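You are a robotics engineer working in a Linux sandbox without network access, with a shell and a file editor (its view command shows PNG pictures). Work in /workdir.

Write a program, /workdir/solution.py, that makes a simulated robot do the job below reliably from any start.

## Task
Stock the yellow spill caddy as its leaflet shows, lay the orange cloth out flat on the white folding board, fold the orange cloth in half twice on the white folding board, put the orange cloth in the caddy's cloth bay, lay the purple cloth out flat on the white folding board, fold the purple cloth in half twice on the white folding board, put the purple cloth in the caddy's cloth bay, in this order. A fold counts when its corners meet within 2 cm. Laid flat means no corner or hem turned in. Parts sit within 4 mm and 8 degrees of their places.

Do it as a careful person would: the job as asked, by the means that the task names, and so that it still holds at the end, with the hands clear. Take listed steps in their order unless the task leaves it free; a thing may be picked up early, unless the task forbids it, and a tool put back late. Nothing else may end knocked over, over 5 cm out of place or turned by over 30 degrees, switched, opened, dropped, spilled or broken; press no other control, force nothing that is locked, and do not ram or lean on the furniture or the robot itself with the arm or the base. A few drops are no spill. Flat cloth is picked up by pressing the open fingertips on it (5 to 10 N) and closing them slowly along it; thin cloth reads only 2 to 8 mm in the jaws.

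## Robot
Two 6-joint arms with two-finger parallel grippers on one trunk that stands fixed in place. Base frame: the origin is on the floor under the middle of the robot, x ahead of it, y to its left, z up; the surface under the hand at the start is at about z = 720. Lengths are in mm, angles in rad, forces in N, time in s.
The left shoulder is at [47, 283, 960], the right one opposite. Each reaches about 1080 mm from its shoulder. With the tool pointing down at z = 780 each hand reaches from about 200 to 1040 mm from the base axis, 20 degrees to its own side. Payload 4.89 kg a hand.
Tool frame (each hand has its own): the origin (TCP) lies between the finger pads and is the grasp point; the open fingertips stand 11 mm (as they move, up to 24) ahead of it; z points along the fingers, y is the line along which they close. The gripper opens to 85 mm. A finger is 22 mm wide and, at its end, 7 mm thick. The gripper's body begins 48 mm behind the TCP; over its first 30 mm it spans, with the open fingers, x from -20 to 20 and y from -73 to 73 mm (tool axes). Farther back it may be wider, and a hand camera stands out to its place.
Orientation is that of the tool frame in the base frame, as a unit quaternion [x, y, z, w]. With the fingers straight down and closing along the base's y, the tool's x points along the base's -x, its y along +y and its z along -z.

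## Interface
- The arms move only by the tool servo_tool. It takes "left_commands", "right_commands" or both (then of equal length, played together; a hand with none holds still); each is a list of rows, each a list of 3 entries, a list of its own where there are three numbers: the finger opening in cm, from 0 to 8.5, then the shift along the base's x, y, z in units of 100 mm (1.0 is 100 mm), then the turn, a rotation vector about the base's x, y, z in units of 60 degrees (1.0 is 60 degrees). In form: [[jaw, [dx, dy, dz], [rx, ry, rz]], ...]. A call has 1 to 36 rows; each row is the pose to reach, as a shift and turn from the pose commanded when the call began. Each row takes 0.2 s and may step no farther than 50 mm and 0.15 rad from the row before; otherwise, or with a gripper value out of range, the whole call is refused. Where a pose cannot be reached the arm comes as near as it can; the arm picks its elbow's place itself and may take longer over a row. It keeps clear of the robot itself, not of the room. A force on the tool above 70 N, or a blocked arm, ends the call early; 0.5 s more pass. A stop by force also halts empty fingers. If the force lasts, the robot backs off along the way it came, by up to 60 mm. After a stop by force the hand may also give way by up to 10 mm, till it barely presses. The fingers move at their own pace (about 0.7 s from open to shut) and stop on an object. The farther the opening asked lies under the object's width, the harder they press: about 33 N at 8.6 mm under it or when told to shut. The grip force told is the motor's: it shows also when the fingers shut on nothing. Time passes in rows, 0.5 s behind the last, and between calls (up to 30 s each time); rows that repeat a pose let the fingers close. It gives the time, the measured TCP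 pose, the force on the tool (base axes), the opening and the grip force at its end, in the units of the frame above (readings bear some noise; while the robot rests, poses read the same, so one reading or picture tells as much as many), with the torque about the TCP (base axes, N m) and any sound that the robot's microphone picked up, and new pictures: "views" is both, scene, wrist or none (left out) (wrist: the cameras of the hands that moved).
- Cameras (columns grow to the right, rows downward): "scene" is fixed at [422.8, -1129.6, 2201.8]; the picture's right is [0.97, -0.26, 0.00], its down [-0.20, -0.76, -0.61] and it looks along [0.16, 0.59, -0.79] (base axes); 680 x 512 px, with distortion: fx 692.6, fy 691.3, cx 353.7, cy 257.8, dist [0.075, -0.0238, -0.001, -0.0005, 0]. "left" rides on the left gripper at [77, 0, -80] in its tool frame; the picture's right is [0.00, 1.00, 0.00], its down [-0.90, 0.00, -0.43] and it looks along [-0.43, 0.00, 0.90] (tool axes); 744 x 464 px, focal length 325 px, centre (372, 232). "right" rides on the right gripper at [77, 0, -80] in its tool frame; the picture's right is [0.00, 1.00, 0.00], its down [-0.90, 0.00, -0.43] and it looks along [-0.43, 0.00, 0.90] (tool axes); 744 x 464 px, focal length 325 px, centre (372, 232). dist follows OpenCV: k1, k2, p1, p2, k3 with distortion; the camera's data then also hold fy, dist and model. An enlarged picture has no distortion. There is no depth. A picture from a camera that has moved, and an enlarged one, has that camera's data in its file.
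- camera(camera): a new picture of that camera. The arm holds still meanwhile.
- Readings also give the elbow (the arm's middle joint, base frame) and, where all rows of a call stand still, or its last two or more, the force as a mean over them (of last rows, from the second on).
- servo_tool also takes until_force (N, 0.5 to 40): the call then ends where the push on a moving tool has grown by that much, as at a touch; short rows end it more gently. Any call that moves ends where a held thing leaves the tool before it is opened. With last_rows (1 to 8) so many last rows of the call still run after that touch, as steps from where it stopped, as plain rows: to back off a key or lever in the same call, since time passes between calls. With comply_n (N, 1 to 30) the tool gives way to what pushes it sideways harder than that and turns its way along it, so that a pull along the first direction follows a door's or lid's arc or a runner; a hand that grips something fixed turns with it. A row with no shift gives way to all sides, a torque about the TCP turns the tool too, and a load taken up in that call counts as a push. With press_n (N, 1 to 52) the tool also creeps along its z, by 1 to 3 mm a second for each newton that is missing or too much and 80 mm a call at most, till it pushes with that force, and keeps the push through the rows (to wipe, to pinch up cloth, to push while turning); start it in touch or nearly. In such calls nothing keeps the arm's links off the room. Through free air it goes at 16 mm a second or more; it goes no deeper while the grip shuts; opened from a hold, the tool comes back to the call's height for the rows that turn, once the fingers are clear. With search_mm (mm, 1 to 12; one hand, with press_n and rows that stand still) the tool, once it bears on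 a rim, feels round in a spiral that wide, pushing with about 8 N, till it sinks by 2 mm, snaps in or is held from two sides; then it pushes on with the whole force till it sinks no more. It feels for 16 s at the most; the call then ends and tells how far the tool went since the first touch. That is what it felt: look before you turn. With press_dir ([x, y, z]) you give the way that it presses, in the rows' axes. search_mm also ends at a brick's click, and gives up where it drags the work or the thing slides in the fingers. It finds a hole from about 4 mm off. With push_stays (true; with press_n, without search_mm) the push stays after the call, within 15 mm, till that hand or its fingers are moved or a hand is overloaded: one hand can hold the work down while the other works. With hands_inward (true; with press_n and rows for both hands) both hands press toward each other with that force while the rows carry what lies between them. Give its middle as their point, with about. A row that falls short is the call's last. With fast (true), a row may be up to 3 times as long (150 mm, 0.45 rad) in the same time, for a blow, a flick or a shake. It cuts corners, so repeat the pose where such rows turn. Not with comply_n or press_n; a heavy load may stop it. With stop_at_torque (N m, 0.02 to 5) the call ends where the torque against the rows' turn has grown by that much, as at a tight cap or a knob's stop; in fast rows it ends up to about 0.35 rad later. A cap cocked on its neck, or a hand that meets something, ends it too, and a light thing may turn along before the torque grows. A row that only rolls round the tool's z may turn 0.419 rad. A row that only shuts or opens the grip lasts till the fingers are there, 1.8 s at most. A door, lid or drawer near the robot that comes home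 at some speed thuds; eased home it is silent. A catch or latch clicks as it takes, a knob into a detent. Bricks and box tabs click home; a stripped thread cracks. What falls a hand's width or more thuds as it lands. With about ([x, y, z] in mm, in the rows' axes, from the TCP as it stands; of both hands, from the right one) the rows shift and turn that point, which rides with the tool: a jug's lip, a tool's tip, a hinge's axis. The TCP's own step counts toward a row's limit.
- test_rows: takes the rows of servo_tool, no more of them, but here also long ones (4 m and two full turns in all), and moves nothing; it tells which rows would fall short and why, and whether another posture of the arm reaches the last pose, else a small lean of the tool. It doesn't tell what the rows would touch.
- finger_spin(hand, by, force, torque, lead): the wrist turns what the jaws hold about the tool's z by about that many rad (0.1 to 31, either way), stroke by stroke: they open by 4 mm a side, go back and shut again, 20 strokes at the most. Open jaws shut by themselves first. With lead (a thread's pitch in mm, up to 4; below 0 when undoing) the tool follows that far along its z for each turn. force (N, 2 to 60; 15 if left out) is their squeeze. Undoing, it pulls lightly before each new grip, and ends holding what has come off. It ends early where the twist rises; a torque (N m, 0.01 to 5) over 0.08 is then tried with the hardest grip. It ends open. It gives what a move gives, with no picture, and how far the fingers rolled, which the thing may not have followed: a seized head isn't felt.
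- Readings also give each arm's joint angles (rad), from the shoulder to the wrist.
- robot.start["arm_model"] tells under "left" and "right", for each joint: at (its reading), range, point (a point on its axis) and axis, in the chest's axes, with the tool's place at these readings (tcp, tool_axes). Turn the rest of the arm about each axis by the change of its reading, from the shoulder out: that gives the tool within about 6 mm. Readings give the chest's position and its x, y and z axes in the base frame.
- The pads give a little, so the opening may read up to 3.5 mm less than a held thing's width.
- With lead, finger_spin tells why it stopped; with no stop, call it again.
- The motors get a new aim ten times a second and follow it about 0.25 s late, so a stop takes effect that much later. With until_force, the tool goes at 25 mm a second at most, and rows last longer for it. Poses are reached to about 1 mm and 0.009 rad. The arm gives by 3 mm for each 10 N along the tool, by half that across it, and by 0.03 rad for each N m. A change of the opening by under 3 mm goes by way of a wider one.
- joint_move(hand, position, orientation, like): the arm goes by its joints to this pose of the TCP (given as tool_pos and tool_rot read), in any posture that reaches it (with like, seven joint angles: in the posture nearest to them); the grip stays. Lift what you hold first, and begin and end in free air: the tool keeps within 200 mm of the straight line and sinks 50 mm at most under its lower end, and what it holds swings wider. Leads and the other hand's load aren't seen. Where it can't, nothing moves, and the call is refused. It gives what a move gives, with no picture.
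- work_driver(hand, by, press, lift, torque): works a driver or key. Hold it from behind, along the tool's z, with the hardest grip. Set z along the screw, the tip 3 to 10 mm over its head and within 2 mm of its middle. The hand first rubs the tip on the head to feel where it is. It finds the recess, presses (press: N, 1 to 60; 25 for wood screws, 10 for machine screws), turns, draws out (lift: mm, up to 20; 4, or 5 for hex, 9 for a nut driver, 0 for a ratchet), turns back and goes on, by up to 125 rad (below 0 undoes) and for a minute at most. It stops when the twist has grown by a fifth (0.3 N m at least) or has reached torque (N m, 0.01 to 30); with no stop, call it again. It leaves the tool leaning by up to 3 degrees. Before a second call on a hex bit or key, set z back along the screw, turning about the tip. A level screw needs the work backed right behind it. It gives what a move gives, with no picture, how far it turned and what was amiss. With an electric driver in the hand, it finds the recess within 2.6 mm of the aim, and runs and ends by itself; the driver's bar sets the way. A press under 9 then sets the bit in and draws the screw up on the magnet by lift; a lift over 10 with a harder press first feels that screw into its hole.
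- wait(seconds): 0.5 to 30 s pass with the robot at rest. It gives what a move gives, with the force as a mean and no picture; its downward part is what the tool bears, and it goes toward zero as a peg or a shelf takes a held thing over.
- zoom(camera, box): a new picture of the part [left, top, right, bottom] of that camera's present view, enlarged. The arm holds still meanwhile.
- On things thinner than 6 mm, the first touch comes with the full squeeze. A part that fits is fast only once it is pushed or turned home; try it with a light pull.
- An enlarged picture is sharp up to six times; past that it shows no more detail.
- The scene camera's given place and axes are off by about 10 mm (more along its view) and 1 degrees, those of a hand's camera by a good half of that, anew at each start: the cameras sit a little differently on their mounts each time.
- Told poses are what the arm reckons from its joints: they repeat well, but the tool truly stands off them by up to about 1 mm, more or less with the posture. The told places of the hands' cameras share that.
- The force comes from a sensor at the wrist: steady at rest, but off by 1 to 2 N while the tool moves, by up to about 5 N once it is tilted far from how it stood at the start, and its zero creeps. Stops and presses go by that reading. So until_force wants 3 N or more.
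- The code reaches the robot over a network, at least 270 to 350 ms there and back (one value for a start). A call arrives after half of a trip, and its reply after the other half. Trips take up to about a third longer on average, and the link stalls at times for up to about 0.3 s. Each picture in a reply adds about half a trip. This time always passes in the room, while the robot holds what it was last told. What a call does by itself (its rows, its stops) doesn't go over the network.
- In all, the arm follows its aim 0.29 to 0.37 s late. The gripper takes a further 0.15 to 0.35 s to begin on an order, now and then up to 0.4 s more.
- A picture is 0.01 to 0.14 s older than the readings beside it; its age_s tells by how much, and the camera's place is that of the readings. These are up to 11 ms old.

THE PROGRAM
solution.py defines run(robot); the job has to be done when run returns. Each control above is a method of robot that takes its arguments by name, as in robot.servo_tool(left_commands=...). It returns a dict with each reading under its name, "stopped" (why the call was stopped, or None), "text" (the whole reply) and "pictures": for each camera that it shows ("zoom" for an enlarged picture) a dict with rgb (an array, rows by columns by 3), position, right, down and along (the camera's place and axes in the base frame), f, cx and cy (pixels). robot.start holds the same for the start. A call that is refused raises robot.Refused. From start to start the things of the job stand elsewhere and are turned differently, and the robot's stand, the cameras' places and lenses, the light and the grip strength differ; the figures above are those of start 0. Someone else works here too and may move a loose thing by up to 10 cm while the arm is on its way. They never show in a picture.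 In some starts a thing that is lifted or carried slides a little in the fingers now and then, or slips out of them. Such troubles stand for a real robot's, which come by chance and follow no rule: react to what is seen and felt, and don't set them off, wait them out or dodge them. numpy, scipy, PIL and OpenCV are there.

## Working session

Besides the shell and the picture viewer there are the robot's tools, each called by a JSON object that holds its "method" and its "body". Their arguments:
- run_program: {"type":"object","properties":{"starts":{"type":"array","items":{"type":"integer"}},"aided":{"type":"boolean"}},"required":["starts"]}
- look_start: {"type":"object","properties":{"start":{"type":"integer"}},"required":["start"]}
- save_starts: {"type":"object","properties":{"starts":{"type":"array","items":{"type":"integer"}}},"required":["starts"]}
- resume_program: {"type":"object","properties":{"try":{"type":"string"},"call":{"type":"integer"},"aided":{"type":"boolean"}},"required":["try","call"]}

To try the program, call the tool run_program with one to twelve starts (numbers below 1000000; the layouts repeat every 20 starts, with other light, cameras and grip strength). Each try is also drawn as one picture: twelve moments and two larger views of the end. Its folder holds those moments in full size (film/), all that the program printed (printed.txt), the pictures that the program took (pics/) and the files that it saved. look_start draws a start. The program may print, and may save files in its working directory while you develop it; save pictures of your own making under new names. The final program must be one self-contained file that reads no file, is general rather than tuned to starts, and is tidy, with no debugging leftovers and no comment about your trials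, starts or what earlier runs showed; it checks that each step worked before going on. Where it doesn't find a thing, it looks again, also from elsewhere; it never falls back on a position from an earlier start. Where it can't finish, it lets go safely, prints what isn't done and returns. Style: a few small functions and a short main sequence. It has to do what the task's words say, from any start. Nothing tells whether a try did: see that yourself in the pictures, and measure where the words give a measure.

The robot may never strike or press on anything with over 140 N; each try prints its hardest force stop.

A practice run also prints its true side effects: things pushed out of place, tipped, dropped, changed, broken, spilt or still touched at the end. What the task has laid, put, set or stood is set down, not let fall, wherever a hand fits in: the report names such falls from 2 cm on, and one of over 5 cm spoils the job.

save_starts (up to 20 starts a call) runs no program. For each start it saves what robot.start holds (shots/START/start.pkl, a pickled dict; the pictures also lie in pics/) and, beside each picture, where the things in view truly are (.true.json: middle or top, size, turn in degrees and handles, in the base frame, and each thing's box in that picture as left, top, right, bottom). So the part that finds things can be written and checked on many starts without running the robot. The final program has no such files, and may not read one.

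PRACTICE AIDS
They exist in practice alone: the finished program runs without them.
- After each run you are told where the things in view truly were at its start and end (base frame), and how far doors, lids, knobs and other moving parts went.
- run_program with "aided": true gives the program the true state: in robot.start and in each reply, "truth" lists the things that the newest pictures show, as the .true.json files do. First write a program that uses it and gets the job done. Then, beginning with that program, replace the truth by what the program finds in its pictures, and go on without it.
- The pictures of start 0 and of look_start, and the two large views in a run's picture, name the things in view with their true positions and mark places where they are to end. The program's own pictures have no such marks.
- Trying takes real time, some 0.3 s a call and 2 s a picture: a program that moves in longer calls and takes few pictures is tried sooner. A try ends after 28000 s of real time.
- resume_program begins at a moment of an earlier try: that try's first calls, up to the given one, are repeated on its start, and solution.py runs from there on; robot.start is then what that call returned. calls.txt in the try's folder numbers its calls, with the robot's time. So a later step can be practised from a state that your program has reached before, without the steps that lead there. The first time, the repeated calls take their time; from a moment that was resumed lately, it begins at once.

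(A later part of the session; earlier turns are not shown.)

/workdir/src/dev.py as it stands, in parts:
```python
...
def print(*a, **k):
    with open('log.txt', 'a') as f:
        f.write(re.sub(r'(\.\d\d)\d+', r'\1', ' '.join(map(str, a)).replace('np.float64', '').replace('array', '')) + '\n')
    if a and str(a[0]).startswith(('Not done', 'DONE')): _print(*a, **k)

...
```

```bash
cd /workdir && cat src/b_calib.py src/d_stock.py; ls runs | tail -40
```

```text
# ---------------------------------------------------------------- board and calibration

def find_board(view):
    """Centre and corners of the white board, or None."""
    plan = Plan(view, view.point([372, 200], BOARD_Z), 400, BOARD_Z, 2.0)
    pale = plan.rgb.min(axis=2)
    mask = cv2.morphologyEx((pale > 0.68 * np.percentile(pale, 92)).astype(np.uint8), cv2.MORPH_OPEN, disc(16))
    for outline in outlines(mask):
        rect = cv2.minAreaRect(plan.xy(outline).astype(np.float32))
        if np.abs(np.array(rect[1]) - BOARD_SIZE).max() < 25:
            return np.array(rect[0]), cv2.boxPoints(rect)
    return None


def find_dot(view, near):
    """Pixel of the board's screw head near this place, or None."""
    plan = Plan(view, near, 26, BOARD_Z, 0.5)
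    grey = cv2.GaussianBlur(plan.rgb.mean(axis=2), (0, 0), 1)
    around = cv2.morphologyEx(grey, cv2.MORPH_CLOSE, disc(13))
    dark = 1 - grey / (around + 1e-3)
    for outline in outlines((dark > 0.17) & (around > 0.6 * np.percentile(grey, 80))):
        middle, radius = cv2.minEnclosingCircle(outline)
        if 5 < radius < 10.5 and cv2.contourArea(outline) > 2.1 * radius ** 2:
            weight = dark * cv2.circle(np.zeros_like(dark), np.int32(np.round(middle)), int(radius + 3), 1, -1)
            m = cv2.moments(np.maximum(weight - 0.06, 0))
            return view.pixel(at(plan.xy([m['m10'] / m['m00'], m['m01'] / m['m00']]), BOARD_Z))
    return None


def fit_mount(views, dots):
    """The mount error that makes all views agree on the board's four screw heads, or None."""
    seen = [(view.picture, i, find_dot(view, dot)) for view in views for i, dot in enumerate(dots)]
    seen = [s for s in seen if s[2] is not None]
    middle = dots.mean(axis=0)
    bearings = heading(dots[0] - middle) + 90 * np.round((heading((dots - middle).T) - heading(dots[0] - middle)) / 90)

    def misses(p):
        places = p[6:9] + [at(DOT_RADIUS * toward(b + p[9]), 0) for b in bearings]
        errors = [View(picture, p[:6]).pixel(places[i]) - pixel for picture, i, pixel in seen]
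        return np.r_[np.ravel(errors), p[:3] / 40, p[3:6] / 3, (p[8] - BOARD_Z) / 2]

    fit = least_squares(misses, np.r_[np.zeros(6), middle, BOARD_Z, 0], loss='soft_l1', f_scale=0.4)
    fit = least_squares(misses, fit.x, loss='cauchy', f_scale=0.4)
    return fit.x[:6] if (np.abs(fit.fun[:-7]) < 0.8).sum() >= 20 else None


def calibrate(arms, hand):
    """Finds the board, and from it the hand camera's mount error and colour cast; gives the board's centre."""
    side = SIDE[hand]
    for spot in ([780, 0], [780, 150 * side], [700, -100 * side], [860, 0]):
        views = [look_at(arms, hand, at(spot, TABLE_Z), 390, -15 * side, -10)]
        board = find_board(views[0])
        if board is None:
            continue
        centre, corners = board
        for yaw, lean in ((-60, 8), (-110, -5), (-20, 20), (35, -10)):
            views.append(look_at(arms, hand, at(centre, BOARD_Z), 350, yaw * side, lean))
        mount = fit_mount(views, centre + 0.93 * (corners - centre))
        if mount is not None:
            arms.mount[hand] = mount
            white = np.median(Plan(views[0], centre, 120, BOARD_Z, 4).rgb.reshape(-1, 3), axis=0)
            arms.gain[hand] = 0.8 / white
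            park(arms, hand)
            return find_board(View(views[0].picture, mount))[0]
    raise Failed('the folding board was not found')


# ---------------------------------------------------------------- stocking the caddy

# How a tube lies: the middle of its cap's top, and the bearing and rise of its axis toward the cap.
Lie = namedtuple('Lie', 'top bearing rise')
# How the hand holds a tube: its lean from the axis, and the TCP's place under the top and beside the axis.
Grip = namedtuple('Grip', 'lean depth aside')
# The caddy, and where the other tubes stand (None if that is not known).
Scene = namedtuple('Scene', 'caddy others')


def hand_pose(lie, grip):
    frame = spin(lie.bearing) * Rot.from_euler('y', 90 - lie.rise, degrees=True)
    return lie.top + frame.apply([-grip.aside, 0, -grip.depth]), frame * ori(0, grip.lean)


def in_hole(tube, hole, yaw, lift=0.0):
    return Lie(at(hole, BAY_Z + tube.height + lift), yaw, 90)


def ground(points, scene, margin=2.0):
    """Height of whatever is under these points."""
    offset = points[..., :2] - scene.caddy.centre
    along, across = offset @ toward(scene.caddy.yaw), offset @ toward(scene.caddy.yaw - 90)
    z = np.where((np.abs(along) < CADDY_HALF[0] + margin) & (np.abs(across) < CADDY_HALF[1] + margin), CADDY_TOP, TABLE_Z)
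    z = np.where((np.abs(along) < BAY_HALF[0] - margin) & (np.abs(across - BAY_ROW) < BAY_HALF[1] - margin), BAY_Z, z)
    for tube, xy in scene.others.items():
        if xy is not None:
            z = np.where(np.linalg.norm(points[..., :2] - xy, axis=-1) < tube.radius + margin + 2, BAY_Z + tube.height, z)
    return z


def clearance(pos, rot, jaw, scene):
    """The least height of the hand over what is under it."""
    tip, half = tip_length(jaw), jaw / 2
    finger = [(11, half, tip), (11, half + 7, tip), (11, half + 13, tip - 7), (11, half + 13, tip - 38),
              (14, half + 33, tip - 46), (18, 70, -65), (38, 20, -100)]
    edge = np.vstack([np.linspace(a, b, 5) for a, b in zip(finger, finger[1:])])
    boxes = [(x, y, z) for x, z in ((70, -95), (88, -83), (98, -104), (-52, -83), (-52, -121)) for y in (-20, 0, 20)]
    points = pos + rot.apply(np.vstack([edge * [x, y, 1] for x in (-1, -0.5, 0, 0.5, 1) for y in (-1, 1)] + [boxes]))
    return (points[:, 2] - ground(points, scene)).min()


def locate_caddy(arms):
    for spot, yaw in (([820, -420], -80), ([820, -420], 0), ([780, -520], -40), ([800, -250], -30)):
        view = look_at(arms, 'right', at(spot, CADDY_TOP), 350, yaw, -12)
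        caddy = find_caddy(view, Caddy(np.array(spot, float), 0.0))
        if caddy is not None:
            return caddy
    raise Failed('the caddy was not found')


def survey(arms, tube, caddy):
    """Looks over the tubes and the caddy; gives the scene and where this tube seems to stand."""
    spot = np.array([800, -240])
    view = look_at(arms, 'right', at(spot, 780), 320, -90, -5)
    caddy = find_caddy(view, caddy, 6) or locate_caddy(arms)
    turn = TUBES.index(tube)
    others = {other: caddy.place(other.hole, HOLE_ROW) for other in TUBES[:turn]}
    others.update({other: find_tube(view, other, spot, 300) for other in TUBES[turn:]})
    print('   survey', caddy, round(DEBUG['caddy'], 2), list(others.values())[turn:])
    return Scene(caddy, others), others.pop(tube)


def inspect(arms, tube, xy, foot):
    """The tube's top and its label's bearing, if a close look shows it upright at this place; else None."""
    view = look_at(arms, 'right', at(xy, foot + tube.height - 20), 220, -60, 10)
    seen = find_tube(view, tube, xy, 15, foot)
    print('   inspect', seen, round(DEBUG['tube'][0][0], 2))
    if seen is None or np.linalg.norm(seen - xy) > 4.5:
        return None
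    return at(seen, foot + tube.height), find_label(view, tube, seen, foot)


def search_tube(arms, tube, near):
    """Finds how the tube lies or stands, looking at this place first and then all over the table."""
    for spot in (near, [800, -280], [700, -500], [920, -500], [700, -100], [900, -100]):
        views = [look_at(arms, 'right', at(spot, TABLE_Z) + 25 * at(toward(yaw), 0), 330, yaw, -8) for yaw in (-70, 30)]
        score, guess = fit_tube(views, tube, np.array(spot), 170)
        print('   search', spot, round(score, 2), guess)
        if score < 0.3:
            continue
        views = [look_at(arms, 'right', at(guess, 750), 250, yaw, 8) for yaw in (55, -5, -65)]
        score, guess = fit_tube(views, tube, guess, 25)
        print('   closer', round(score, 2), guess)
        if score > 0.5:
            guess[4] = 90 if guess[4] > 82 else 0 if abs(guess[4]) < 4 else guess[4]
            foot, axis = tube_ends(tube, guess[None])
            return Lie((foot + tube.height * axis)[0], *guess[3:])
    raise Failed(f'the {tube.name} was not found')


def close_on(arms, tube, pos, rot, jaw, careful=False):
    """Comes down on the tube with open fingers and grips it."""
    arms.go({'right': [(pos + 45 * UP, rot, jaw)]}, step=30)
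    if arms.go({'right': (pos, rot, jaw)}, step=22, hold=1, **({'until_force': 10} if careful else {})):
        raise Failed(f'the fingers met something at the {tube.name}')
    arms.go({'right': (pos, rot, 0)}, hold=1)
    show(arms, '   gripped')
    if abs(arms.width('right') + 1 - 2 * tube.radius) > 3:
        raise Failed(f'the {tube.name} was not gripped')


def grip_upright(arms, tube, top, label, scene):
    """Grips a standing tube by its cap; gives the grip and the yaw in the hole that best sets the label."""
    row, jaw = scene.caddy.yaw, 2 * tube.radius + 18
    hole, turn = scene.caddy.place(tube.hole, HOLE_ROW), wrap(row + 180 - label)
    options = []
    for yaw in range(-70, 71, 5):
        hole_yaw = row + np.clip(wrap(yaw - row) + turn, -35, 35)
        grips = (Grip(lean, 8, 0) for lean in range(0, 45, 4))
        grip = next((g for g in grips if all(in_reach('right', *hand_pose(lie, g)) for lie in (
            Lie(top + [6, 0, 112], yaw, 90), in_hole(tube, hole + [6, 0], hole_yaw, 108)))), None)
        if grip is not None:
            tight = max(0, 3 - clearance(*hand_pose(Lie(top, yaw, 90), grip), jaw, scene))
            options.append((abs(wrap(yaw + turn - hole_yaw)) + 0.5 * grip.lean + 0.1 * abs(yaw) + 10 * tight, yaw, hole_yaw, grip))
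    if not options:
        raise Failed(f'the {tube.name} or its hole is out of reach')
    _, yaw, hole_yaw, grip = min(options)
    arms.go({'right': (at(top, max(top[2] + 50, SAFE_Z - 15)), ori(yaw, grip.lean), jaw + 12)}, hold=1)
    xy = find_tube(arms.look('right'), tube, top, 8, top[2] - tube.height)
    if xy is None:
        raise Failed(f'the {tube.name} is no longer there')
    print('   upright', xy, 'label', round(wrap(label - 270)), 'yaws', yaw, round(hole_yaw), grip, round(min(options)[0]))
    close_on(arms, tube, *hand_pose(Lie(at(xy, top[2]), yaw, 90), grip), jaw)
    return grip, hole_yaw


def roll_clear(arms, tube, lie, scene):
    """Rolls a lying tube away from the wall beside it with the shut fingertips."""
    middle = lie.top - tube.height / 2 * (spin(lie.bearing) * Rot.from_euler('y', -lie.rise, degrees=True)).apply([1, 0, 0])
    away = min((lie.bearing + 90, lie.bearing - 90), key=lambda a: ground(
        middle[:2] + np.arange(tube.radius, tube.radius + 60)[:, None] * toward(a), scene, 0).mean())
    rot = ori(wrap(away, 180))
    starts = [middle + at(back * toward(away), tube.radius + 22) for back in range(-7, 10)]
    start = max(starts, key=lambda pos: min(0, clearance(pos, rot, 0, scene)))
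    arms.go({'right': [(at(start, SAFE_Z), rot, 0), (start + 14 * UP, rot, 0)]})
    arms.go({'right': (start - 6 * UP, rot, 0)}, step=3, until_force=3)
    show(arms, '   rolling')
    end = arms.pos['right'] + at(45 * toward(away), -0.5)
    arms.go({'right': [(end, rot, 0)]}, step=7)
    arms.go({'right': (at(end, SAFE_Z), rot, 85)})


def grip_fallen(arms, tube, lie, scene):
    """Grips a lying tube, if it can then be stood up by its cap and else by its middle; None if it is boxed in."""
    jaw, options = min(85, 2 * tube.radius + 16), []
    for tilt, turn, aside, shift in product((-45, -30, -15, 0, 15, 30), (0, -8, 8), range(0, 19, 2), (0, -5, 5)):
        lean = 90 - lie.rise + tilt
        for depth in (10,) if lean <= 50 else (tube.height / 2, 15, tube.height - 15):
            grip, spot = Grip(lean, depth, aside), lie._replace(bearing=lie.bearing + turn)
            pos, rot = hand_pose(lie, grip)[0] + at(shift * toward(lie.bearing + 90), 0), hand_pose(spot, grip)[1]
            cost = (lean > 50) * (40 + abs(tilt)) + abs(lean - 40) / 4 + 3 * abs(turn) + aside + abs(shift) + abs(depth - 40) / 4
            options.append((cost, grip, pos, rot))
    for _, grip, pos, rot in sorted(options, key=lambda option: option[0]):
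        if (grip.lean >= 0 and clearance(pos, rot, jaw, scene) > 0.5
                and in_reach('right', pos, rot) and in_reach('right', pos + 60 * UP, rot)):
            print('   fallen', lie, grip, pos)
            arms.go({'right': (at(pos, SAFE_Z + 15), rot, jaw)})
            close_on(arms, tube, pos, rot, jaw, careful=True)
            return grip
    return None


def lay_in_bay(arms, tube, grip, caddy):
    """Lays the held tube down in the empty bay, the cap toward the robot."""
    bearing = min(caddy.yaw + 150, 160)
    top = at(caddy.place(-40, BAY_ROW) + tube.height / 2 * toward(bearing), BAY_Z + tube.radius)
    pos, rot = hand_pose(Lie(top, bearing, 0), grip)
    arms.go({'right': [(at(arms.pos['right'], SAFE_Z + 15), None, None), (at(pos, SAFE_Z + 15), rot, None),
                       (pos + 22 * UP, rot, None)]}, step=30)
    arms.go({'right': (pos - 6 * UP, rot, None)}, step=5, until_force=4)
    release(arms, tube)
    return top


def release(arms, tube):
    arms.go({'right': (None, None, 2 * tube.radius + 16)}, hold=2)
    arms.go({'right': (at(arms.pos['right'], max(SAFE_Z + 10, arms.pos['right'][2])), None, None)}, step=30)


def carry_to_hole(arms, tube, grip, yaw, scene):
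    """Carries the held tube, low if the way is free, and sights its hole; gives the caddy and the hole."""
    caddy, start = scene.caddy, arms.pos['right']
    beside = caddy.place(tube.hole - 30, HOLE_ROW - 62)
    way = np.linspace(start[:2], beside, 60)
    free = grip.lean < 28 and grip.aside == 0 and all(
        xy is not None and np.linalg.norm(way - xy, axis=1).min() > tube.radius + other.radius + 14
        for other, xy in scene.others.items())
    pos, rot = hand_pose(in_hole(tube, beside, yaw, 46 if free else 108), grip)
    arms.go({'right': [(at(start, max(pos[2], start[2] + 20)), None, None), (pos, rot, None)]}, step=30, hold=1)
    for _ in range(3):
        hole = find_hole(arms.look('right'), tube, caddy.place(tube.hole, HOLE_ROW))
        print('   hole', 'low' if free else 'high', caddy.place(tube.hole, HOLE_ROW), hole, round(DEBUG['hole'], 2))
        if hole is not None:
            return caddy, hole
        arms.go({'right': (at(arms.pos['right'], 960), None, None)})
        caddy = locate_caddy(arms)
        beside = caddy.place(tube.hole - 40, HOLE_ROW - 75)
        arms.go({'right': (*hand_pose(in_hole(tube, beside, yaw, 108), grip), None)}, hold=1)
    raise Failed(f'the hole for the {tube.name} was not found')


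def push_home(arms, tube, grip, yaw, hole):
    """Lowers the held tube into its hole, feeling for it if the tube lands on the rim, and lets go."""
    seat, rot = hand_pose(in_hole(tube, hole, yaw), grip)
    arms.go({'right': [(at(seat, arms.pos['right'][2]), rot, None),
                       (at(seat, min(arms.pos['right'][2], seat[2] + 46)), rot, None)]}, step=25, hold=1)
    arms.go({'right': (seat - 10 * UP, rot, None)}, step=5, until_force=8)
    show(arms, '   down %.1f' % (arms.pos['right'][2] - seat[2]))
    if arms.pos['right'][2] > seat[2] + 6:
        arms.go({'right': (None, None, None)}, hold=3, press_n=10, press_dir=[0, 0, -1], search_mm=7)
        show(arms, '   search %.1f' % (arms.pos['right'][2] - seat[2]))
    if arms.pos['right'][2] > seat[2] + 18:
        raise Failed(f'the {tube.name} did not go into its hole')
    release(arms, tube)


def set_label(arms, tube, hole, scene):
    """Checks that the tube stands in its hole, and turns it there till its label faces as on the leaflet."""
    for _ in range(5):
        found = inspect(arms, tube, hole, BAY_Z)
        if found is None:
            raise Failed(f'the {tube.name} is not in its hole')
        print('   label off', round(wrap(scene.caddy.yaw + 180 - found[1])), found[0][:2] - hole)
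        if abs(wrap(scene.caddy.yaw + 180 - found[1])) < 6:
            return
        grip, yaw = grip_upright(arms, tube, *found, scene)
        arms.go({'right': (arms.pos['right'] + 3 * UP, ori(yaw, grip.lean), None)}, hold=1)
        arms.go({'right': (arms.pos['right'] - 8 * UP, None, None)}, step=4, until_force=6)
        release(arms, tube)


def put_down(arms, tube, grip, caddy):
    """Ends a failed attempt: a tube that is still held is stood in the bay, and the hand goes up."""
    if grip is not None and grip.lean <= 50 and arms.jaw['right'] == 0 and arms.width('right') > 2 * tube.radius - 4:
        pos, rot = hand_pose(in_hole(tube, caddy.place(0, BAY_ROW), caddy.yaw), grip)
        high = max(arms.pos['right'][2], pos[2] + 108)
        arms.go({'right': [(at(arms.pos['right'], high), None, None), (at(pos, high), rot, None), (pos + 40 * UP, rot, None)]})
        arms.go({'right': (pos - 15 * UP, rot, None)}, step=5, until_force=5)
    release(arms, tube)


def stock_tube(arms, tube, caddy):
    """Brings one tube into its hole, from wherever it stands or has fallen; gives the caddy's pose."""
    last_seen = None
    for _ in range(9):
        grip = None
        try:
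            scene, xy = survey(arms, tube, caddy)
            caddy, hole = scene.caddy, scene.caddy.place(tube.hole, HOLE_ROW)
            found = None if xy is None else inspect(arms, tube, xy, float(ground(xy, scene, 0)))
            if found is None:
                lie = search_tube(arms, tube, next(p[:2] for p in (last_seen, xy, caddy.centre) if p is not None))
                last_seen = lie.top
                found = inspect(arms, tube, lie.top[:2], lie.top[2] - tube.height) if lie.rise == 90 else None
            if found is not None and np.linalg.norm(found[0][:2] - hole) < 5 and found[0][2] < BAY_Z + tube.height + 8:
                hole = found[0][:2]
            else:
                grip, yaw = grip_upright(arms, tube, *found, scene) if found else (grip_fallen(arms, tube, lie, scene), caddy.yaw)
                if grip is None:
                    roll_clear(arms, tube, lie, scene)
                    continue
                if grip.lean > 50:
                    last_seen = lay_in_bay(arms, tube, grip, caddy)
                    continue
                caddy, hole = carry_to_hole(arms, tube, grip, yaw, scene)
                push_home(arms, tube, grip, yaw, hole)
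            set_label(arms, tube, hole, scene._replace(caddy=caddy))
            return caddy
        except Failed as trouble:
            print('TROUBLE', tube.name, trouble, arms.pos['right'], arms.reply['time'])
            last_seen = arms.pos['right']
            put_down(arms, tube, grip, caddy)
    raise Failed(f'the {tube.name} is not in its hole')


def stock_caddy(arms):
    caddy = locate_caddy(arms)
    for tube in TUBES:
        caddy = stock_tube(arms, tube, caddy)
    park(arms, 'right')
    return caddy
051_start0
052_start0
053_start21
053_start22
053_start23
053_start24
053_start25
053_start26
053_start27
053_start28
053_start29
053_start30
053_start31
053_start32
054_start0
055_start0
056_start33
056_start34
056_start35
056_start36
056_start37
056_start38
056_start39
056_start40
056_start41
056_start42
056_start43
056_start44
057_start33
057_start34
057_start35
057_start36
057_start37
057_start38
057_start39
057_start40
057_start41
057_start42
057_start43
057_start44
```

View /workdir/start0/pics/000_scene.png

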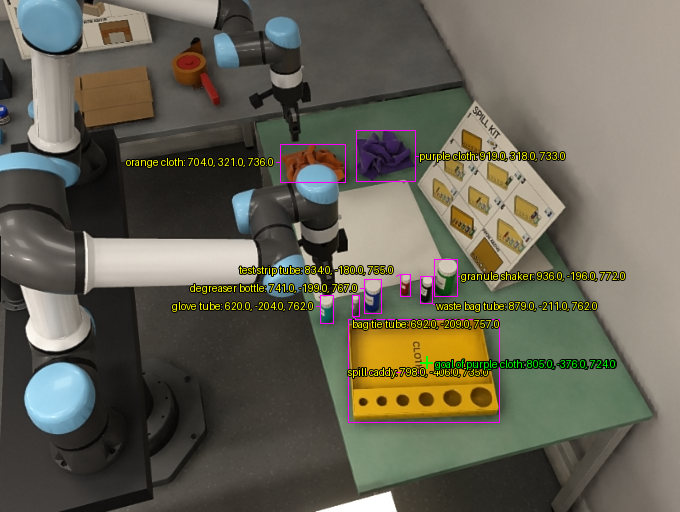

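```bash
cd /workdir && cat tmp/seq.sh; bash tmp/seq.sh 057; bash tmp/seq.sh 053; cat tmp/data.py; cat tmp/zooms.py; nproc; free -g
```

```text
#!/bin/bash
for d in /workdir/runs/$1_start*; do echo -n "${d##*start}: "; awk '/^UNCOVER|^VARIANT/{printf "v%s ", $2} /^== seen/{ if ($3>0) printf "%s[%s %s %s %s %s %s] ", $6,$9,$10,$11,$12,$13,$14; else printf "%s ", $6} /DRAG/{printf "D "} /FETCH/{printf "fe "} /SWEEP/{printf "SW "} /SPREAD/{printf "%s ", $2} /FOLDED/{printf "FOLD "} /lying False/{printf "re "} /CARRY/{printf "BAY "} /^DONE/{printf "DONE(%d) ", $4} /TROUBLE/{printf "! "}' <(sed 's/\[ */[/; /^== seen/s/[][]//g' $d/log.txt); echo; done
33: v0 0.34 fe 0.56 near 0.71 far 0.97 far 0.96 far 0.96 far 0.97 far 0.97 FOLD 
34: v0 0.34 fe 0.58 far 0.93 near 0.94 near 0.98 near 0.97 near 0.98 near 0.96 near 
35: v1 0.34 fe ! 0.39 near 0.49 far 0.48 D 0.29 D 0.48 SW 0.5 near 0.69 far 
36: v1 0.34 fe ! 0.38 near 0.48 far 0.49 D 0.24 near 0.42 near 0.42 D 0.24 near 
37: v0 0.34 fe 0.59 far 0.49 D 0.41 SW 0.47 near 0.46 D 0.53 SW 0.52 near 
38: v0 0.34 fe 0.57 far 0.46 D 0.37 SW 0.45 near 0.47 D 0.25 D 0.24 D 
39: v1 0.34 fe ! 0.39 near 0.59 far 0.99 ! 0.93[247 263 265 272 351 387] far 0.99 FOLD 0.52[22 26 252 262 267 278] D 0.35 D 
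40: v0 0.34 fe 0.6 fe 0.62 far 0.49 D 0.35 D 0.37 D 0.31 D 0.37 SW ! 
41: v0 0.34 fe 0.57 D 0.41 SW 0.48 near 0.61 near 0.61 D 0.41 SW 0.66 near 
42: v0 0.34 fe 0.55 near 0.68 near 0.73 near 0.77 D 0.32 SW 0.34 ! 0.32 near 0.46 near 
43: v0 0.34 fe 0.58 far 0.99 ! 0.51[15 21 266 268 280 282] FOLD 0.28[13 13 19 117 118 128] D 0.34 D ! 0.33 D 0.35 SW 
44: v1 0.34 fe 0.67 far 1.0 FOLD 0.52[9 14 272 275 276 280] ! 0.52[9 14 272 275 276 280] ! 0.52[9 14 272 275 276 280] ! 0.52[9 14 272 275 276 280] ! 0.52[9 14 272 275 276 280] ! 0.52[9 14 272 275 276 280] ! 0.52[9 14 272 275 276 280] ! 0.52[9 14 272 275 276 280] ! 0.52[9 14 272 275 276 280] ! 0.52[9 14 272 275 276 280] ! 0.52[9 14 272 275 276 280] ! 0.52[9 14 272 275 276 280] ! 
21: vorange 0.34 0.62 0.98 0.52[18 20 262 274 279 291] 0.51 0.44 0.51 0.43 0.52 0.91 ! 0.91 ! 0.91 0.92 0.89 0.78 0.88 0.9 0.87 0.86 ! 0.86 ! 0.86 ! 
22: vorange 0.34 0.59 0.73 0.94 0.96 0.96 0.96 ! 0.96 ! 0.96 ! 0.96 ! 0.96 ! 0.96 ! 0.96 ! 0.96 ! 0.96 ! 0.96 ! 0.96 ! 0.96 ! 0.96 ! 0.96 ! 0.96 ! 0.96 ! 
23: vorange 0.34 0.59 0.98 0.51[14 16 266 276 280 290] ! 0.44[14 30 202 211 231 239] 0.34 0.34 0.37 0.4 0.55 ! 0.55 ! 0.53 ! 0.5 0.93 0.88 0.9 0.93 0.95 0.87 0.89 
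24: ! ! ! ! ! ! ! ! ! ! 
25: vorange 0.34 0.59 0.69 0.53 0.97 ! 0.9[246 248 266 275 355 377] 0.94 0.97 ! 0.88[243 245 271 275 354 379] 0.98 0.51[8 13 271 272 279 280] 0.28[11 14 33 41 43 49] 0.23 ! 0.23 ! 0.23 ! 0.23 ! 0.23 ! 0.23 ! 0.23 ! 0.23 ! 0.23 ! 0.23 ! 
26: vorange 0.34 0.53 0.57 0.75 ! 0.75 0.78 ! 0.78 ! 0.78 ! 0.78 ! 0.78 ! 0.78 ! 0.78 ! 0.78 ! 0.78 ! 0.78 ! 0.78 ! 0.78 ! 0.78 ! 0.78 ! 0.78 ! 0.78 ! 0.78 ! 
27: vorange 0.34 0.6 0.98 0.51[12 19 269 278 281 290] ! 0.42[11 25 207 208 231 233] 0.47 ! 0.47 ! 0.47 ! 0.47 ! 0.47 ! 0.47 ! 0.47 ! 0.47 ! 0.47 ! 0.47 ! 0.47 ! 0.47 ! 0.47 ! 0.47 ! 0.47 ! 0.47 0.55 
28: vorange 0.34 0.6 0.46 0.46 0.45 0.44 0.44 0.45 0.4 0.45 0.47 0.46 0.45 0.45 0.48 0.48 0.47 0.44 
29: vorange 0.34 0.52 0.66 ! 0.66 ! 0.66 ! 0.66 ! 0.66 ! 0.66 ! 0.66 ! 0.66 ! 0.66 ! 0.66 ! 0.66 ! 0.66 ! 0.66 ! 0.66 ! 0.66 ! 0.66 ! 0.66 ! 0.66 ! 0.66 ! 0.66 ! 
30: ! ! ! ! ! ! vorange 0.34 0.53 0.71 ! 0.71 0.47 0.98 0.53[8 13 272 272 278 278] 0.29[7 18 23 28 35 49] 0.28 
31: vorange 0.34 0.57 0.85 0.99 0.53[23 32 260 274 282 294] 0.53 0.49 0.51 ! 0.49 0.46 0.3 0.3 ! 0.31 0.66 0.74 0.92 ! 0.87 0.69 0.85 
32: vorange 0.34 0.58 0.73 0.68 0.93 1.0 0.96 0.98 0.96 0.89 0.96 0.97 0.96 ! 0.96 ! 0.96 ! 0.96 ! 0.96 ! 0.96 ! 0.96 ! 0.96 ! 0.96 ! 0.96 ! 
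"""dataset of (view, true corners) for each find_cloth zoom in a run"""
import re,glob,json,os,numpy as np,cv2
G={}
exec(''.join(open(f).read() for f in sorted(glob.glob('/workdir/src/[a-y]_*.py')) if not f.endswith('dev.py')),G)
G['print']=lambda *a,**k:None
def nums(s): return np.array([float(x) for x in re.findall(r'-?\d+\.?\d*(?:e-?\d+)?',s.replace('float32',''))])
def load(d):
    L=open(d+'/log.txt').read().split('\n')
    cal=[l for l in L if l.startswith('CAL')]
    if not cal: return []
    v=nums(cal[0]); mount={'left':v[2:8],'right':v[8:14]}; gain={'left':v[14:17],'right':v[17:20]}
    zs=sorted(glob.glob(d+'/pics/*zoom.png'),key=lambda f:int(os.path.basename(f).split('_')[0])); out=[]; tr=None; seen=[]
    for l in L:
        if l.strip().startswith('true'): tr=(np.array(json.loads(l[l.index('[['):l.index(']]')+2])),float(l.split('open')[1].split()[0]))
        if l.startswith('== seen'): seen.append((tr,l))
    for f,(tr,l) in zip(zs,seen):
        p=json.load(open(f[:-4]+'.json')); p['rgb']=cv2.imread(f)[...,::-1].copy()
        n=int(os.path.basename(f).split('_')[0]); h='left' if glob.glob(d+'/pics/%03d_left.png'%(n-1)) else 'right'
        out.append(dict(f=f,view=G['View'](p,mount[h],gain[h]),true=tr[0],open=tr[1],cloth=G['CLOTHS']['purple' in l],tag=l))
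    return out
import sys,glob,os,cv2,numpy as np
run,n,w=sys.argv[1],int(sys.argv[2]),int(sys.argv[3]); first=int(sys.argv[4]); rows=[]
for s in sys.argv[5:]:
    fs=sorted(glob.glob(f'/workdir/runs/{run}_start{s}/pics/*zoom.png'))[first:first+n]
    ims=[cv2.resize(cv2.imread(f),(w,w*464//744),interpolation=cv2.INTER_AREA) for f in fs]
    for im,f in zip(ims,fs): cv2.putText(im,s+':'+os.path.basename(f)[:3],(2,12),0,0.4,(0,255,255),1)
    ims+=[np.zeros((w*464//744,w,3),np.uint8)]*(n-len(ims)); rows.append(np.hstack(ims))
cv2.imwrite('/workdir/tmp/m.png',np.vstack(rows))
2
               total        used        free      shared  buff/cache   available
Mem:               3           0           3           0           0           3
Swap:              0           0           0
```

```bash
cd /workdir && ls shots | head -30; ls shots/0 shots/0/pics; cat shots/0/pics/*scene*.true.json | head -80; python3 -c "import mujoco; print(mujoco.__version__)"; pip list 2>/dev/null | head -50; which gcc g++ cc clang
```

```text
0
1
10
11
12
13
14
15
16
17
18
19
2
3
4
5
6
7
8
9
shots/0:
pics
start.pkl

shots/0/pics:
000_left.json
000_left.png
000_left.true.json
000_right.json
000_right.png
000_right.true.json
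000_scene.json
000_scene.png
000_scene.true.json
{"time_s": 0.0, "things": [{"name": "spill caddy", "centre": [798.0, -406.0, 735.0], "size": [244.0, 330.0, 30.0], "yaw": -102.0, "tilt": 0, "foot_top_z": [720.0, 750.0], "box": [348, 319, 499, 422]}, {"name": "granule shaker", "centre": [936.0, -196.0, 772.0], "size": [47.0, 47.0, 105.0], "yaw": -97.0, "tilt": 0, "foot_top_z": [720.0, 825.0], "box": [434, 259, 457, 296]}, {"name": "degreaser bottle", "centre": [741.0, -199.0, 767.0], "size": [38.0, 38.0, 95.0], "yaw": -84.0, "tilt": 0, "foot_top_z": [720.0, 815.0], "box": [364, 279, 381, 313]}, {"name": "glove tube", "centre": [620.0, -204.0, 762.0], "size": [32.0, 32.0, 85.0], "yaw": -105.0, "tilt": 0, "foot_top_z": [720.0, 805.0], "box": [320, 295, 333, 323]}, {"name": "waste bag tube", "centre": [879.0, -211.0, 762.0], "size": [26.0, 26.0, 85.0], "yaw": -90.0, "tilt": 0, "foot_top_z": [720.0, 805.0], "box": [420, 276, 432, 303]}, {"name": "test strip tube", "centre": [834.0, -180.0, 755.0], "size": [21.0, 21.0, 70.0], "yaw": -93.0, "tilt": 0, "foot_top_z": [720.0, 790.0], "box": [400, 274, 410, 296]}, {"name": "bag tie tube", "centre": [692.0, -209.0, 757.0], "size": [17.0, 17.0, 75.0], "yaw": -108.0, "tilt": 0, "foot_top_z": [720.0, 795.0], "box": [352, 295, 359, 316]}, {"name": "orange cloth", "centre": [704.0, 321.0, 736.0], "corners": [[648.0, 230.0, 724.0], [787.0, 245.0, 747.0], [769.0, 388.0, 724.0], [621.0, 398.0, 721.0]], "top_z": 778.0, "own_corners": [[745.0, 402.0, 721.0], [621.0, 398.0, 721.0], [648.0, 230.0, 724.0], [787.0, 245.0, 747.0]], "lies_open": 0.34, "box": [280, 144, 345, 182]}, {"name": "white folding board", "top": [785.0, 30.0, 723.0], "size": [360.0, 360.0], "yaw": -90.0}, {"name": "caddy's cloth bay", "top": [805.0, -376.0, 724.0], "size": [172.0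, 320.0], "yaw": -102.0}, {"name": "purple cloth", "centre": [919.0, 318.0, 733.0], "corners": [[864.0, 229.0, 721.0], [1009.0, 255.0, 721.0], [970.0, 419.0, 726.0], [866.0, 414.0, 721.0]], "top_z": 766.0, "own_corners": [[958.0, 425.0, 732.0], [866.0, 414.0, 721.0], [864.0, 229.0, 721.0], [1009.0, 255.0, 721.0]], "lies_open": 0.34, "box": [356, 130, 415, 181]}]}3.10.0which: no gcc in (/usr/local/sbin:/usr/local/bin:/usr/sbin:/usr/bin:/sbin:/bin)
which: no g++ in (/usr/local/sbin:/usr/local/bin:/usr/sbin:/usr/bin:/sbin:/bin)
which: no cc in (/usr/local/sbin:/usr/local/bin:/usr/sbin:/usr/bin:/sbin:/bin)
which: no clang in (/usr/local/sbin:/usr/local/bin:/usr/sbin:/usr/bin:/sbin:/bin)
```

```bash
cd /workdir && for s in 37 38 43 44; do echo "--- $s"; grep -E "true|rated|pairs|FETCH|SPREAD|close look|pinched" runs/057_start$s/log.txt | head -22 | cut -c1-210; done; python3 tmp/zooms.py 057 3 400 0 37 38 43 44
```

```text
--- 37
      true [[745, 402, 721], [621, 398, 721], [648, 230, 724], [787, 245, 747]] open 0.34 top 778.0 d [124 197 165 170 227 142]
   rated 0.3 [((3.9), ([651., 233.])), ((5.5), ([785., 242.])), ((8.0), ([798., 320.])), ((7.3), ([786., 359.])), ((6.5), ([746., 399.])), ((10.4), ([712., 406.])), ((3.1), ([622., 398.]))]
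   pairs [((8.9), ([622., 398.]), ([651., 233.])), ((11.1), ([622., 398.]), ([785., 242.]))]
   FETCH
   close look [651.2 232.6] [(([648.5, 230.3]), 68, 88, (1.3))]
   pinched t=67.1 l [659 261 750] F[0 0 1] w5.2 g26; 
      true [[806, 379, 721], [553, 315, 707], [653, 125, 730], [747, 199, 724]] open 0.59 top 770.0 d [261 297 189 216 227 120]
   rated 0.54 [((2.2), ([768., 165.])), ((1.0), ([804., 377.])), ((1.9), ([555., 313.])), ((1.8), ([654., 128.]))]
   pairs [((3.0), ([804., 377.]), ([654., 128.])), ((3.9), ([804., 377.]), ([768., 165.]))]
   close look [803.8 377.4] [(([806.4, 380.3]), -134, 70, (1.4))]
   close look [654.  127.5] [(([652.3, 127.5]), 88, 76, (1.9))]
   pinched t=101.2 l [779 351 746] F[0 0 0] w2.8 g26; r [658 166 752] F[-1  0  2] w5.2 g26; 
   SPREAD far
      true [[921, 167, 732], [684, 28, 724], [925, -101, 729], [804, -70, 724]] open 0.49 top 771.0 d [275 268 264 273 155 125]
   rated 0.46 [((2.8), ([926., -97.])), ((1.8), ([919., 166.])), ((1.3), ([685.,  28.]))]
   pairs []
   close look [685.5  28.3] [(([683.9,  28.1]), 0, 82, (1.1))]
   pinched t=162.0 l [716  28 750] F[0 0 0] w2.4 g26; 
      true [[758, 7, 724], [796, -150, 724], [766, 43, 726], [745, 164, 726]] open 0.41 top 767.0 d [162  37 158 195 318 123]
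   rated 0.37 [((1.1), ([ 792., -149.])), ((5.0), ([761., 174.])), ((3.5), ([684.,  91.]))]
   pairs []
   close look [761.1 174.1] [(([765.7, 178.6]), -95, 99, (1.6))]
--- 38
      true [[745, 402, 721], [621, 398, 721], [648, 230, 724], [787, 245, 747]] open 0.34 top 778.0 d [124 197 165 170 227 142]
   rated 0.3 [((4.0), ([651., 233.])), ((4.2), ([791., 238.])), ((7.8), ([800., 319.])), ((5.4), ([747., 399.])), ((10.8), ([711., 404.])), ((3.0), ([623., 397.]))]
   pairs [((8.9), ([623., 397.]), ([651., 233.])), ((9.8), ([623., 397.]), ([791., 238.])), ((12.3), ([747., 399.]), ([651., 233.]))]
   FETCH
   close look [651.3 232.6] [(([648.6, 230. ]), 68, 88, (1.3))]
   pinched t=75.3 l [659 260 749] F[0 1 1] w4.3 g39; 
      true [[802, 385, 721], [579, 384, 721], [658, 126, 730], [754, 203, 724]] open 0.57 top 764.0 d [223 296 188 270 252 123]
   rated 0.53 [((1.2), ([659., 128.])), ((2.4), ([761., 169.])), ((3.7), ([801., 319.])), ((1.6), ([800., 383.])), ((1.4), ([580., 383.]))]
   pairs [((3.3), ([800., 383.]), ([659., 128.])), ((3.8), ([580., 383.]), ([659., 128.])), ((4.0), ([800., 383.]), ([761., 169.]))]
   close look [800.2 382.9] [(([802.4, 385.9]), -123, 66, (2.0))]
   close look [658.5 128.3] [(([658.2, 126.3]), 89, 76, (1.7))]
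   pinched t=109.6 l [779 353 747] F[0 1 0] w2.4 g40; r [664 164 751] F[-1  0  1] w4.3 g40; 
   SPREAD far
      true [[920, 162, 733], [685, 37, 724], [908, -126, 730], [785, -50, 724]] open 0.46 top 768.0 d [266 288 251 276 133 145]
   rated 0.43 [((1.6), ([ 912., -126.])), ((1.9), ([927., 161.])), ((1.1), ([687.,  37.]))]
   pairs []
   close look [687.2  37.1] [(([686.1,  37.3]), -6, 82, (1.3))]
   pinched t=157.8 l [718  35 750] F[0 0 0] w1.9 g40; 
      true [[823, 13, 726], [794, -150, 724], [816, 19, 740], [699, 152, 727]] open 0.37 top 775.0 d [166  17 186 171 317 178]
   rated 0.32 [((1.5), ([ 791., -149.])), ((2.6), ([825.,  14.])), ((2.2), ([680., 152.])), ((3.8), ([ 713., -104.]))]
   pairs []
   close look [680.5 152. ] [(([674.7, 152.5]), -48, 91, (1.9))]
--- 43
      true [[745, 402, 721], [621, 398, 721], [648, 230, 724], [787, 245, 747]] open 0.34 top 778.0 d [124 197 165 170 227 142]
   rated 0.3 [((3.9), ([651., 233.])), ((4.1), ([791., 238.])), ((5.8), ([747., 399.])), ((11.3), ([711., 405.])), ((3.2), ([622., 398.]))]
   pairs [((8.9), ([622., 398.]), ([651., 233.])), ((9.9), ([622., 398.]), ([791., 238.])), ((12.6), ([747., 399.]), ([651., 233.]))]
   FETCH
   close look [651.1 232.9] [(([647.7, 230.3]), 68, 89, (1.2))]
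   pinched t=75.8 l [657 261 749] F[0 0 0] w5.3 g26; 
      true [[808, 381, 721], [554, 313, 701], [651, 128, 734], [710, 148, 724]] open 0.58 top 774.0 d [264 298 253 211 228  63]
   rated 0.53 [((4.4), ([657., 135.])), ((2.2), ([709., 148.])), ((3.8), ([790., 225.])), ((1.0), ([806., 380.])), ((2.7), ([557., 311.]))]
   pairs [((3.2), ([806., 380.]), ([709., 148.])), ((5.6), ([806., 380.]), ([657., 135.])), ((5.8), ([806., 380.]), ([790., 225.]))]
   close look [805.7 380.1] [(([808.9, 381.5]), -134, 72, (1.4))]
   close look [708.8 148.5] [(([709.6, 147.2]), 92, 86, (1.3))]
   pinched t=109.1 l [784 350 746] F[0 1 0] w2.3 g26; r [714 186 750] F[0 0 0] w1.9 g25; 
   SPREAD far
      true [[929, 167, 733], [653, 157, 724], [659, -120, 731], [933, -112, 724]] open 0.99 top 735.0 d [276 394 279 277 388 274]
   close look [655.4 156. ] [(([653.7, 156.9]), -46, 82, (1.2))]
   close look [ 661.  -118.6] [(([ 661.2, -117.9]), 48, 91, (0.5))]
   pinched t=160.9 l [675 126 750] F[-1  0  0] w2.3 g25; r [682 -86 749] F[0 0 1] w2.3 g26; 
   peek pinched
      true [[915, 173, 727], [650, 141, 735], [655, -101, 741], [919, -110, 724]] open 0.87 top 750.0 d [267 378 283 242 368 265]
      true [[556, 259, 767], [505, 248, 1007], [504, 7, 1014], [553, -16, 796]] open 0.18 top 1014.0 d [246 357 277 241 341 225]
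      true [[843, 163, 725], [922, 73, 843], [758, -107, 846], [681, -67, 725]] open 0.57 top 846.0 d [168 308 281 244 303 149]
      true [[843, 163, 725], [845, 142, 795], [680, -38, 799], [680, -67, 725]] open 0.46 top 799.0 d [ 73 269 282 244 275  79]
--- 44
      true [[745, 402, 721], [621, 398, 721], [648, 230, 724], [787, 245, 747]] open 0.34 top 778.0 d [124 197 165 170 227 142]
   rated 0.3 [((3.8), ([650., 232.])), ((4.4), ([791., 237.])), ((7.8), ([798., 320.])), ((5.6), ([744., 396.])), ((10.4), ([708., 405.])), ((3.2), ([621., 397.]))]
   pairs [((8.9), ([621., 397.]), ([650., 232.])), ((10.2), ([621., 397.]), ([791., 237.])), ((12.3), ([744., 396.]), ([650., 232.]))]
   FETCH
      true [[761, 412, 721], [619, 413, 721], [653, 250, 724], [758, 210, 721]] open 0.38 top 778.0 d [142 195 202 167 246 112]
   close look [649.8 232.2] [(([653.8, 248.8]), 71, 83, (1.9))]
   pinched t=77.6 l [664 280 750] F[0 0 0] w3.9 g37; 
      true [[814, 391, 721], [567, 384, 719], [649, 123, 726], [748, 127, 724]] open 0.67 top 756.0 d [247 315 272 274 314  99]
   rated 0.61 [((2.9), ([651., 127.])), ((1.4), ([749., 127.])), ((1.7), ([812., 389.])), ((1.4), ([567., 384.]))]
   pairs [((3.0), ([812., 389.]), ([749., 127.])), ((5.3), ([567., 384.]), ([651., 127.]))]
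   close look [811.9 389.4] [(([814.2, 391.8]), -123, 68, (1.4))]
   close look [748.5 126.7] [(([748.4, 128.1]), 110, 90, (1.1))]
   pinched t=111.6 l [793 359 746] F[0 0 1] w3.2 g38; r [741 165 749] F[0 0 1] w2.1 g38; 
   SPREAD far
      true [[943, 170, 724], [664, 175, 724], [659, -104, 730], [930, -100, 724]] open 1.0 top 731.0 d [279 395 270 279 383 271]
   close look [664.2 174.1] [(([664.2, 174.1]), -49, 82, (1.0))]
   close look [ 661.2 -103.9] [(([ 661.3, -101.8]), 46, 89, (1.0))]
   pinched t=161.0 l [684 142 751] F[ 0 -2 -1] w2.3 g35; r [683 -71 750] F[-1  1  0] w2.3 g38; 
   peek pinched
      true [[927, 178, 724], [667, 162, 740], [665, -92, 748], [918, -101, 724]] open 0.87 top 751.0 d [261 377 279 254 364 254]
      true [[520, 267, 772], [513, 255, 1012], [512, 1, 1019], [521, 6, 776]] open 0.19 top 1019.0 d [240 363 261 254 343 243]
      true [[861, 169, 735], [928, 72, 845], [758, -115, 855], [673, -33, 731]] open 0.6 top 855.0 d [161 325 276 253 298 171]
```

View /workdir/tmp/m.png

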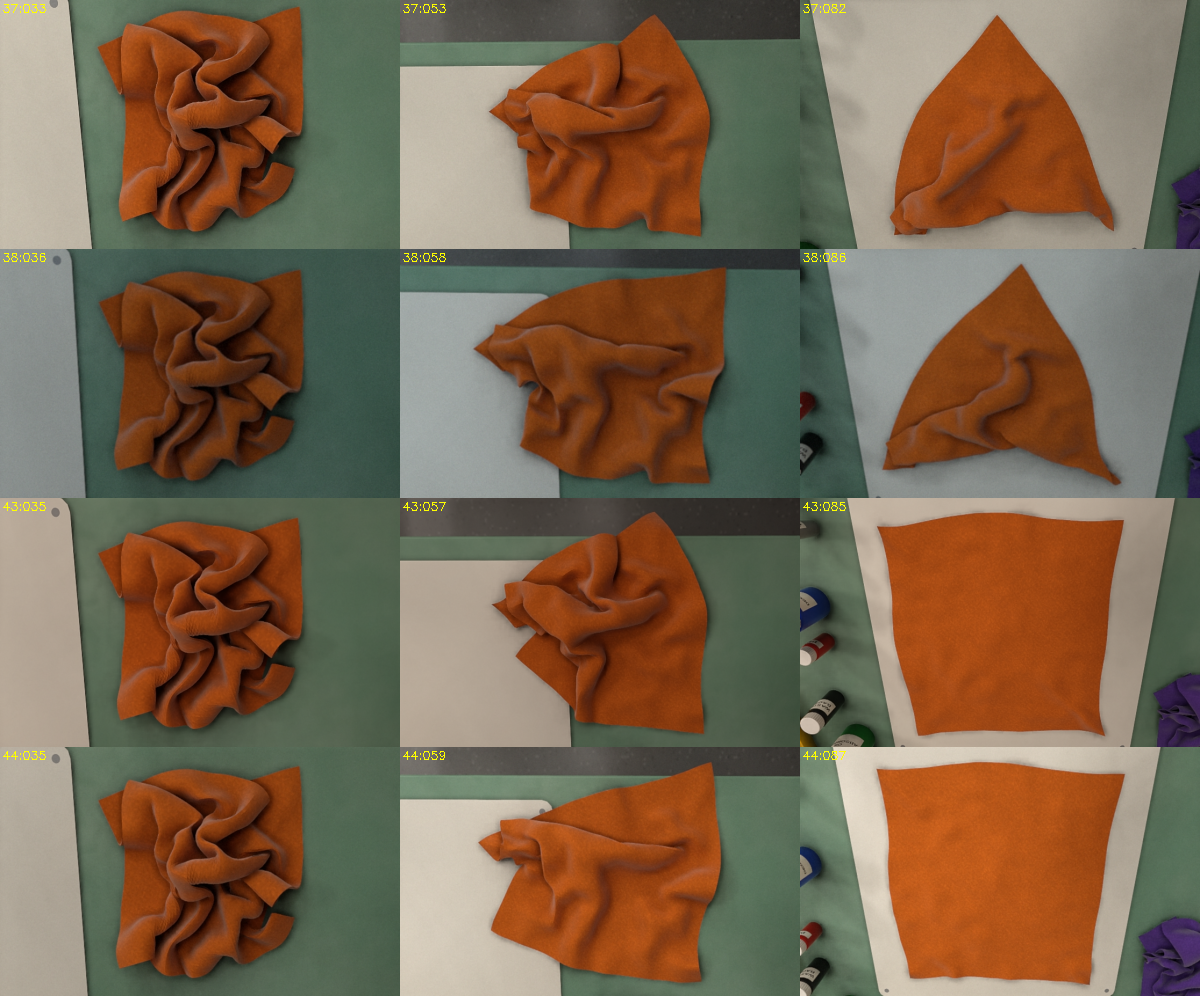

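```bash
cd /workdir && for s in 39 43 44; do echo "--- $s"; awk '/peek pinched/{c++} c>=1' runs/057_start$s/log.txt | grep -B12 -A4 "FOLDED" | cut -c1-200 | head -22; done; ls runs/057_start44/pics | sed -n '1,400p' | grep png | awk -F_ '$1>85 && $1<125' | tr '\n' ' '; sed -n 86,120p runs/057_start44/calls.txt | cut -c1-110
```

```text
--- 39
   peek dragged
      true [[651, -21, 726], [859, 159, 730], [922, 75, 849], [769, -119, 831]] open 0.59 top 854.0 d [275 313 186 159 309 248]
   moved t=298.8 l [842 113 807] F[-1  0  0] w2.3 g38; r [712 -51 807] F[1 1 0] w2.1 g38; 
      true [[647, -17, 726], [858, 158, 730], [847, 143, 800], [691, -48, 783]] open 0.48 top 801.0 d [274 267  78  72 270 247]
   close look [802.1 185.6] [(([857.5, 156.3]), -86, 79, (1.3))]
   close look [625.8 -10.2] [(([650.8, -16.2]), -4, 75, (0.2))]
   lying True 6
   moved t=302.2 l [844 125 753] F[0 0 0] w2.3 g38; r [692 -18 753] F[ 1  0 -1] w2.1 g38; 
   peek landed
      true [[642, -8, 728], [861, 155, 728], [851, 155, 746], [671, -13, 729]] open 0.48 top 747.0 d [273 266  29  21 254 247]
   press t=304.3 l [843 125 750] F[0 0 2] w2.3 g37; r [692 -18 750] F[0 0 2] w2.1 g38; 
   rubbed t=307.3 l [852 132 747] F[-2  0  4] w41.6 g0; r [684 -26 748] F[1 1 4] w42.0 g0; 
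   FOLDED 0 -50 [([857.5, 156.3]), ([650.8, -16.2])]
      true [[640, -13, 725], [863, 153, 729], [844, 158, 739], [665, -19, 727]] open 0.52 top 739.0 d [278 267  26  22 262 252]
== seen 1 orange open 0.52 top 739.0 [ 22  26 252 262 267 278]
   flat? 0.47 [287.2 139.  254.8 136.6] 17.0 [(94, (2.6)), (74, (4.9)), (133, (0.5)), (83, (0.3))]
   folded? 280.0 0.94 [136.6 139.  254.8 287.2] 17.0
--- 43
   peek dragged
      true [[731, 46, 726], [742, 43, 724], [846, 42, 828], [890, -22, 765]] open 0.3 top 854.0 d [ 12 154 177 147 167 100]
   moved t=223.7 l [772  22 808] F[ 0  5 -1] w8.0 g19; r [773 -33 808] F[ 0 -3  1] w3.0 g26; 
      true [[731, 46, 726], [742, 43, 724], [760, 57, 775], [832, -28, 726]] open 0.25 top 805.0 d [ 12  58 125  56 115 122]
   close look [695.6  59.3] [(([733.5,  43.8]), -35, 74, (1.3))]
   close look [695.6 -70.6] [(([761.7, -89.3]), 51, 89, (2.7))]
   lying True 6
   moved t=226.8 l [754  10 754] F[0 3 0] w8.4 g19; r [767 -44 754] F[ 0 -2  3] w3.0 g26; 
   peek landed
      true [[729, 45, 726], [741, 43, 724], [741, 43, 734], [836, -22, 726]] open 0.25 top 762.0 d [ 12  15 126  10 115 115]
   press t=228.9 l [754   9 754] F[-2  5  2] w8.4 g19; r [768 -44 754] F[ 1 -3  1] w3.0 g26; 
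   rubbed t=231.8 l [753  18 751] F[0 0 3] w42.6 g0; r [771 -52 749] F[-2  0  2] w42.2 g0; 
   FOLDED 30 12 [([733.5,  43.8]), ([761.7, -89.3])]
      true [[738, 67, 726], [750, 63, 724], [755, 70, 734], [836, -16, 726]] open 0.28 top 755.0 d [ 13  19 128  13 117 118]
== seen 2 orange open 0.28 top 755.0 [ 13  13  19 117 118 128]
   flat? 0.24 [126.1 142.2 149.9 138.7] 5.9 [(90, (1.1)), (94, (1.1)), (89, (1.9)), (82, (1.3))]
   folded? 280.0 0.48 [126.1 138.7 142.2 149.9] 5.9
--- 44
   peek dragged
      true [[861, 169, 735], [928, 72, 845], [758, -115, 855], [673, -33, 731]] open 0.6 top 855.0 d [161 325 276 253 298 171]
   moved t=178.6 l [850 116 806] F[ 0 -1  0] w2.3 g35; r [709 -43 806] F[1 1 0] w2.3 g38; 
      true [[861, 169, 735], [852, 141, 796], [682, -47, 805], [673, -33, 731]] open 0.48 top 805.0 d [ 68 289 276 254 258  76]
   close look [809.6 196.5] [(([863.5, 165.5]), -92, 80, (1.2))]
   close look [623.6 -10.1] [(([673.9, -31.5]), 4, 87, (2.4))]
   lying True -5
   moved t=181.5 l [858 128 753] F[-1 -1  0] w2.3 g35; r [712 -26 754] F[1 1 0] w2.3 g38; 
   peek landed
      true [[861, 171, 736], [860, 154, 742], [684, -29, 752], [672, -32, 730]] open 0.5 top 752.0 d [ 18 268 277 254 265  25]
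   press t=183.5 l [858 128 750] F[-1 -1  1] w2.3 g35; r [712 -25 751] F[0 0 1] w2.3 g38; 
   rubbed t=186.6 l [866 136 748] F[-2 -1  4] w42.3 g1; r [704 -34 748] F[0 1 2] w42.1 g0; 
   FOLDED 0 -44 [([863.5, 165.5]), ([673.9, -31.5])]
      true [[856, 176, 732], [862, 164, 730], [674, -32, 740], [670, -33, 732]] open 0.52 top 743.0 d [ 14 276 280 272 275   9]
== seen 1 orange open 0.52 top 743.0 [  9  14 272 275 276 280]
   flat? 0.47 [280.9 137.7 281.2 131.3] 9.9 [(90, (1.7)), (78, (2.3)), (70, (1.1)), (94, (2.0))]
   folded? 280.0 0.94 [131.3 137.7 280.9 281.2] 9.9
086_left.png 087_zoom.png 091_left.png 092_right.png 098_left.png 100_left.png 103_left.png 105_left.png 106_right.png 108_left.png 115_left.png 116_zoom.png 120_left.png 121_right.png 86 181.8 s camera
87 183.5 s servo_tool
88 186.6 s servo_tool
89 188.2 s servo_tool
90 191.8 s servo_tool
91 195.6 s servo_tool
92 195.9 s camera
93 196.6 s zoom
94 198.2 s servo_tool
95 202.8 s servo_tool
96 203.1 s camera
97 203.6 s camera
98 205.4 s servo_tool
99 209.6 s servo_tool
100 213.0 s servo_tool
101 213.3 s camera
102 213.9 s zoom
103 215.3 s servo_tool
104 219.9 s servo_tool
105 220.2 s camera
106 220.7 s camera
107 222.4 s servo_tool
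108 226.6 s servo_tool
109 230.1 s servo_tool
110 230.5 s camera
111 231.2 s zoom
112 232.6 s servo_tool
113 237.3 s servo_tool
114 237.6 s camera
115 238.1 s camera
116 239.8 s servo_tool
117 244.0 s servo_tool
118 247.4 s servo_tool
119 247.7 s camera
120 248.4 s zoom
```

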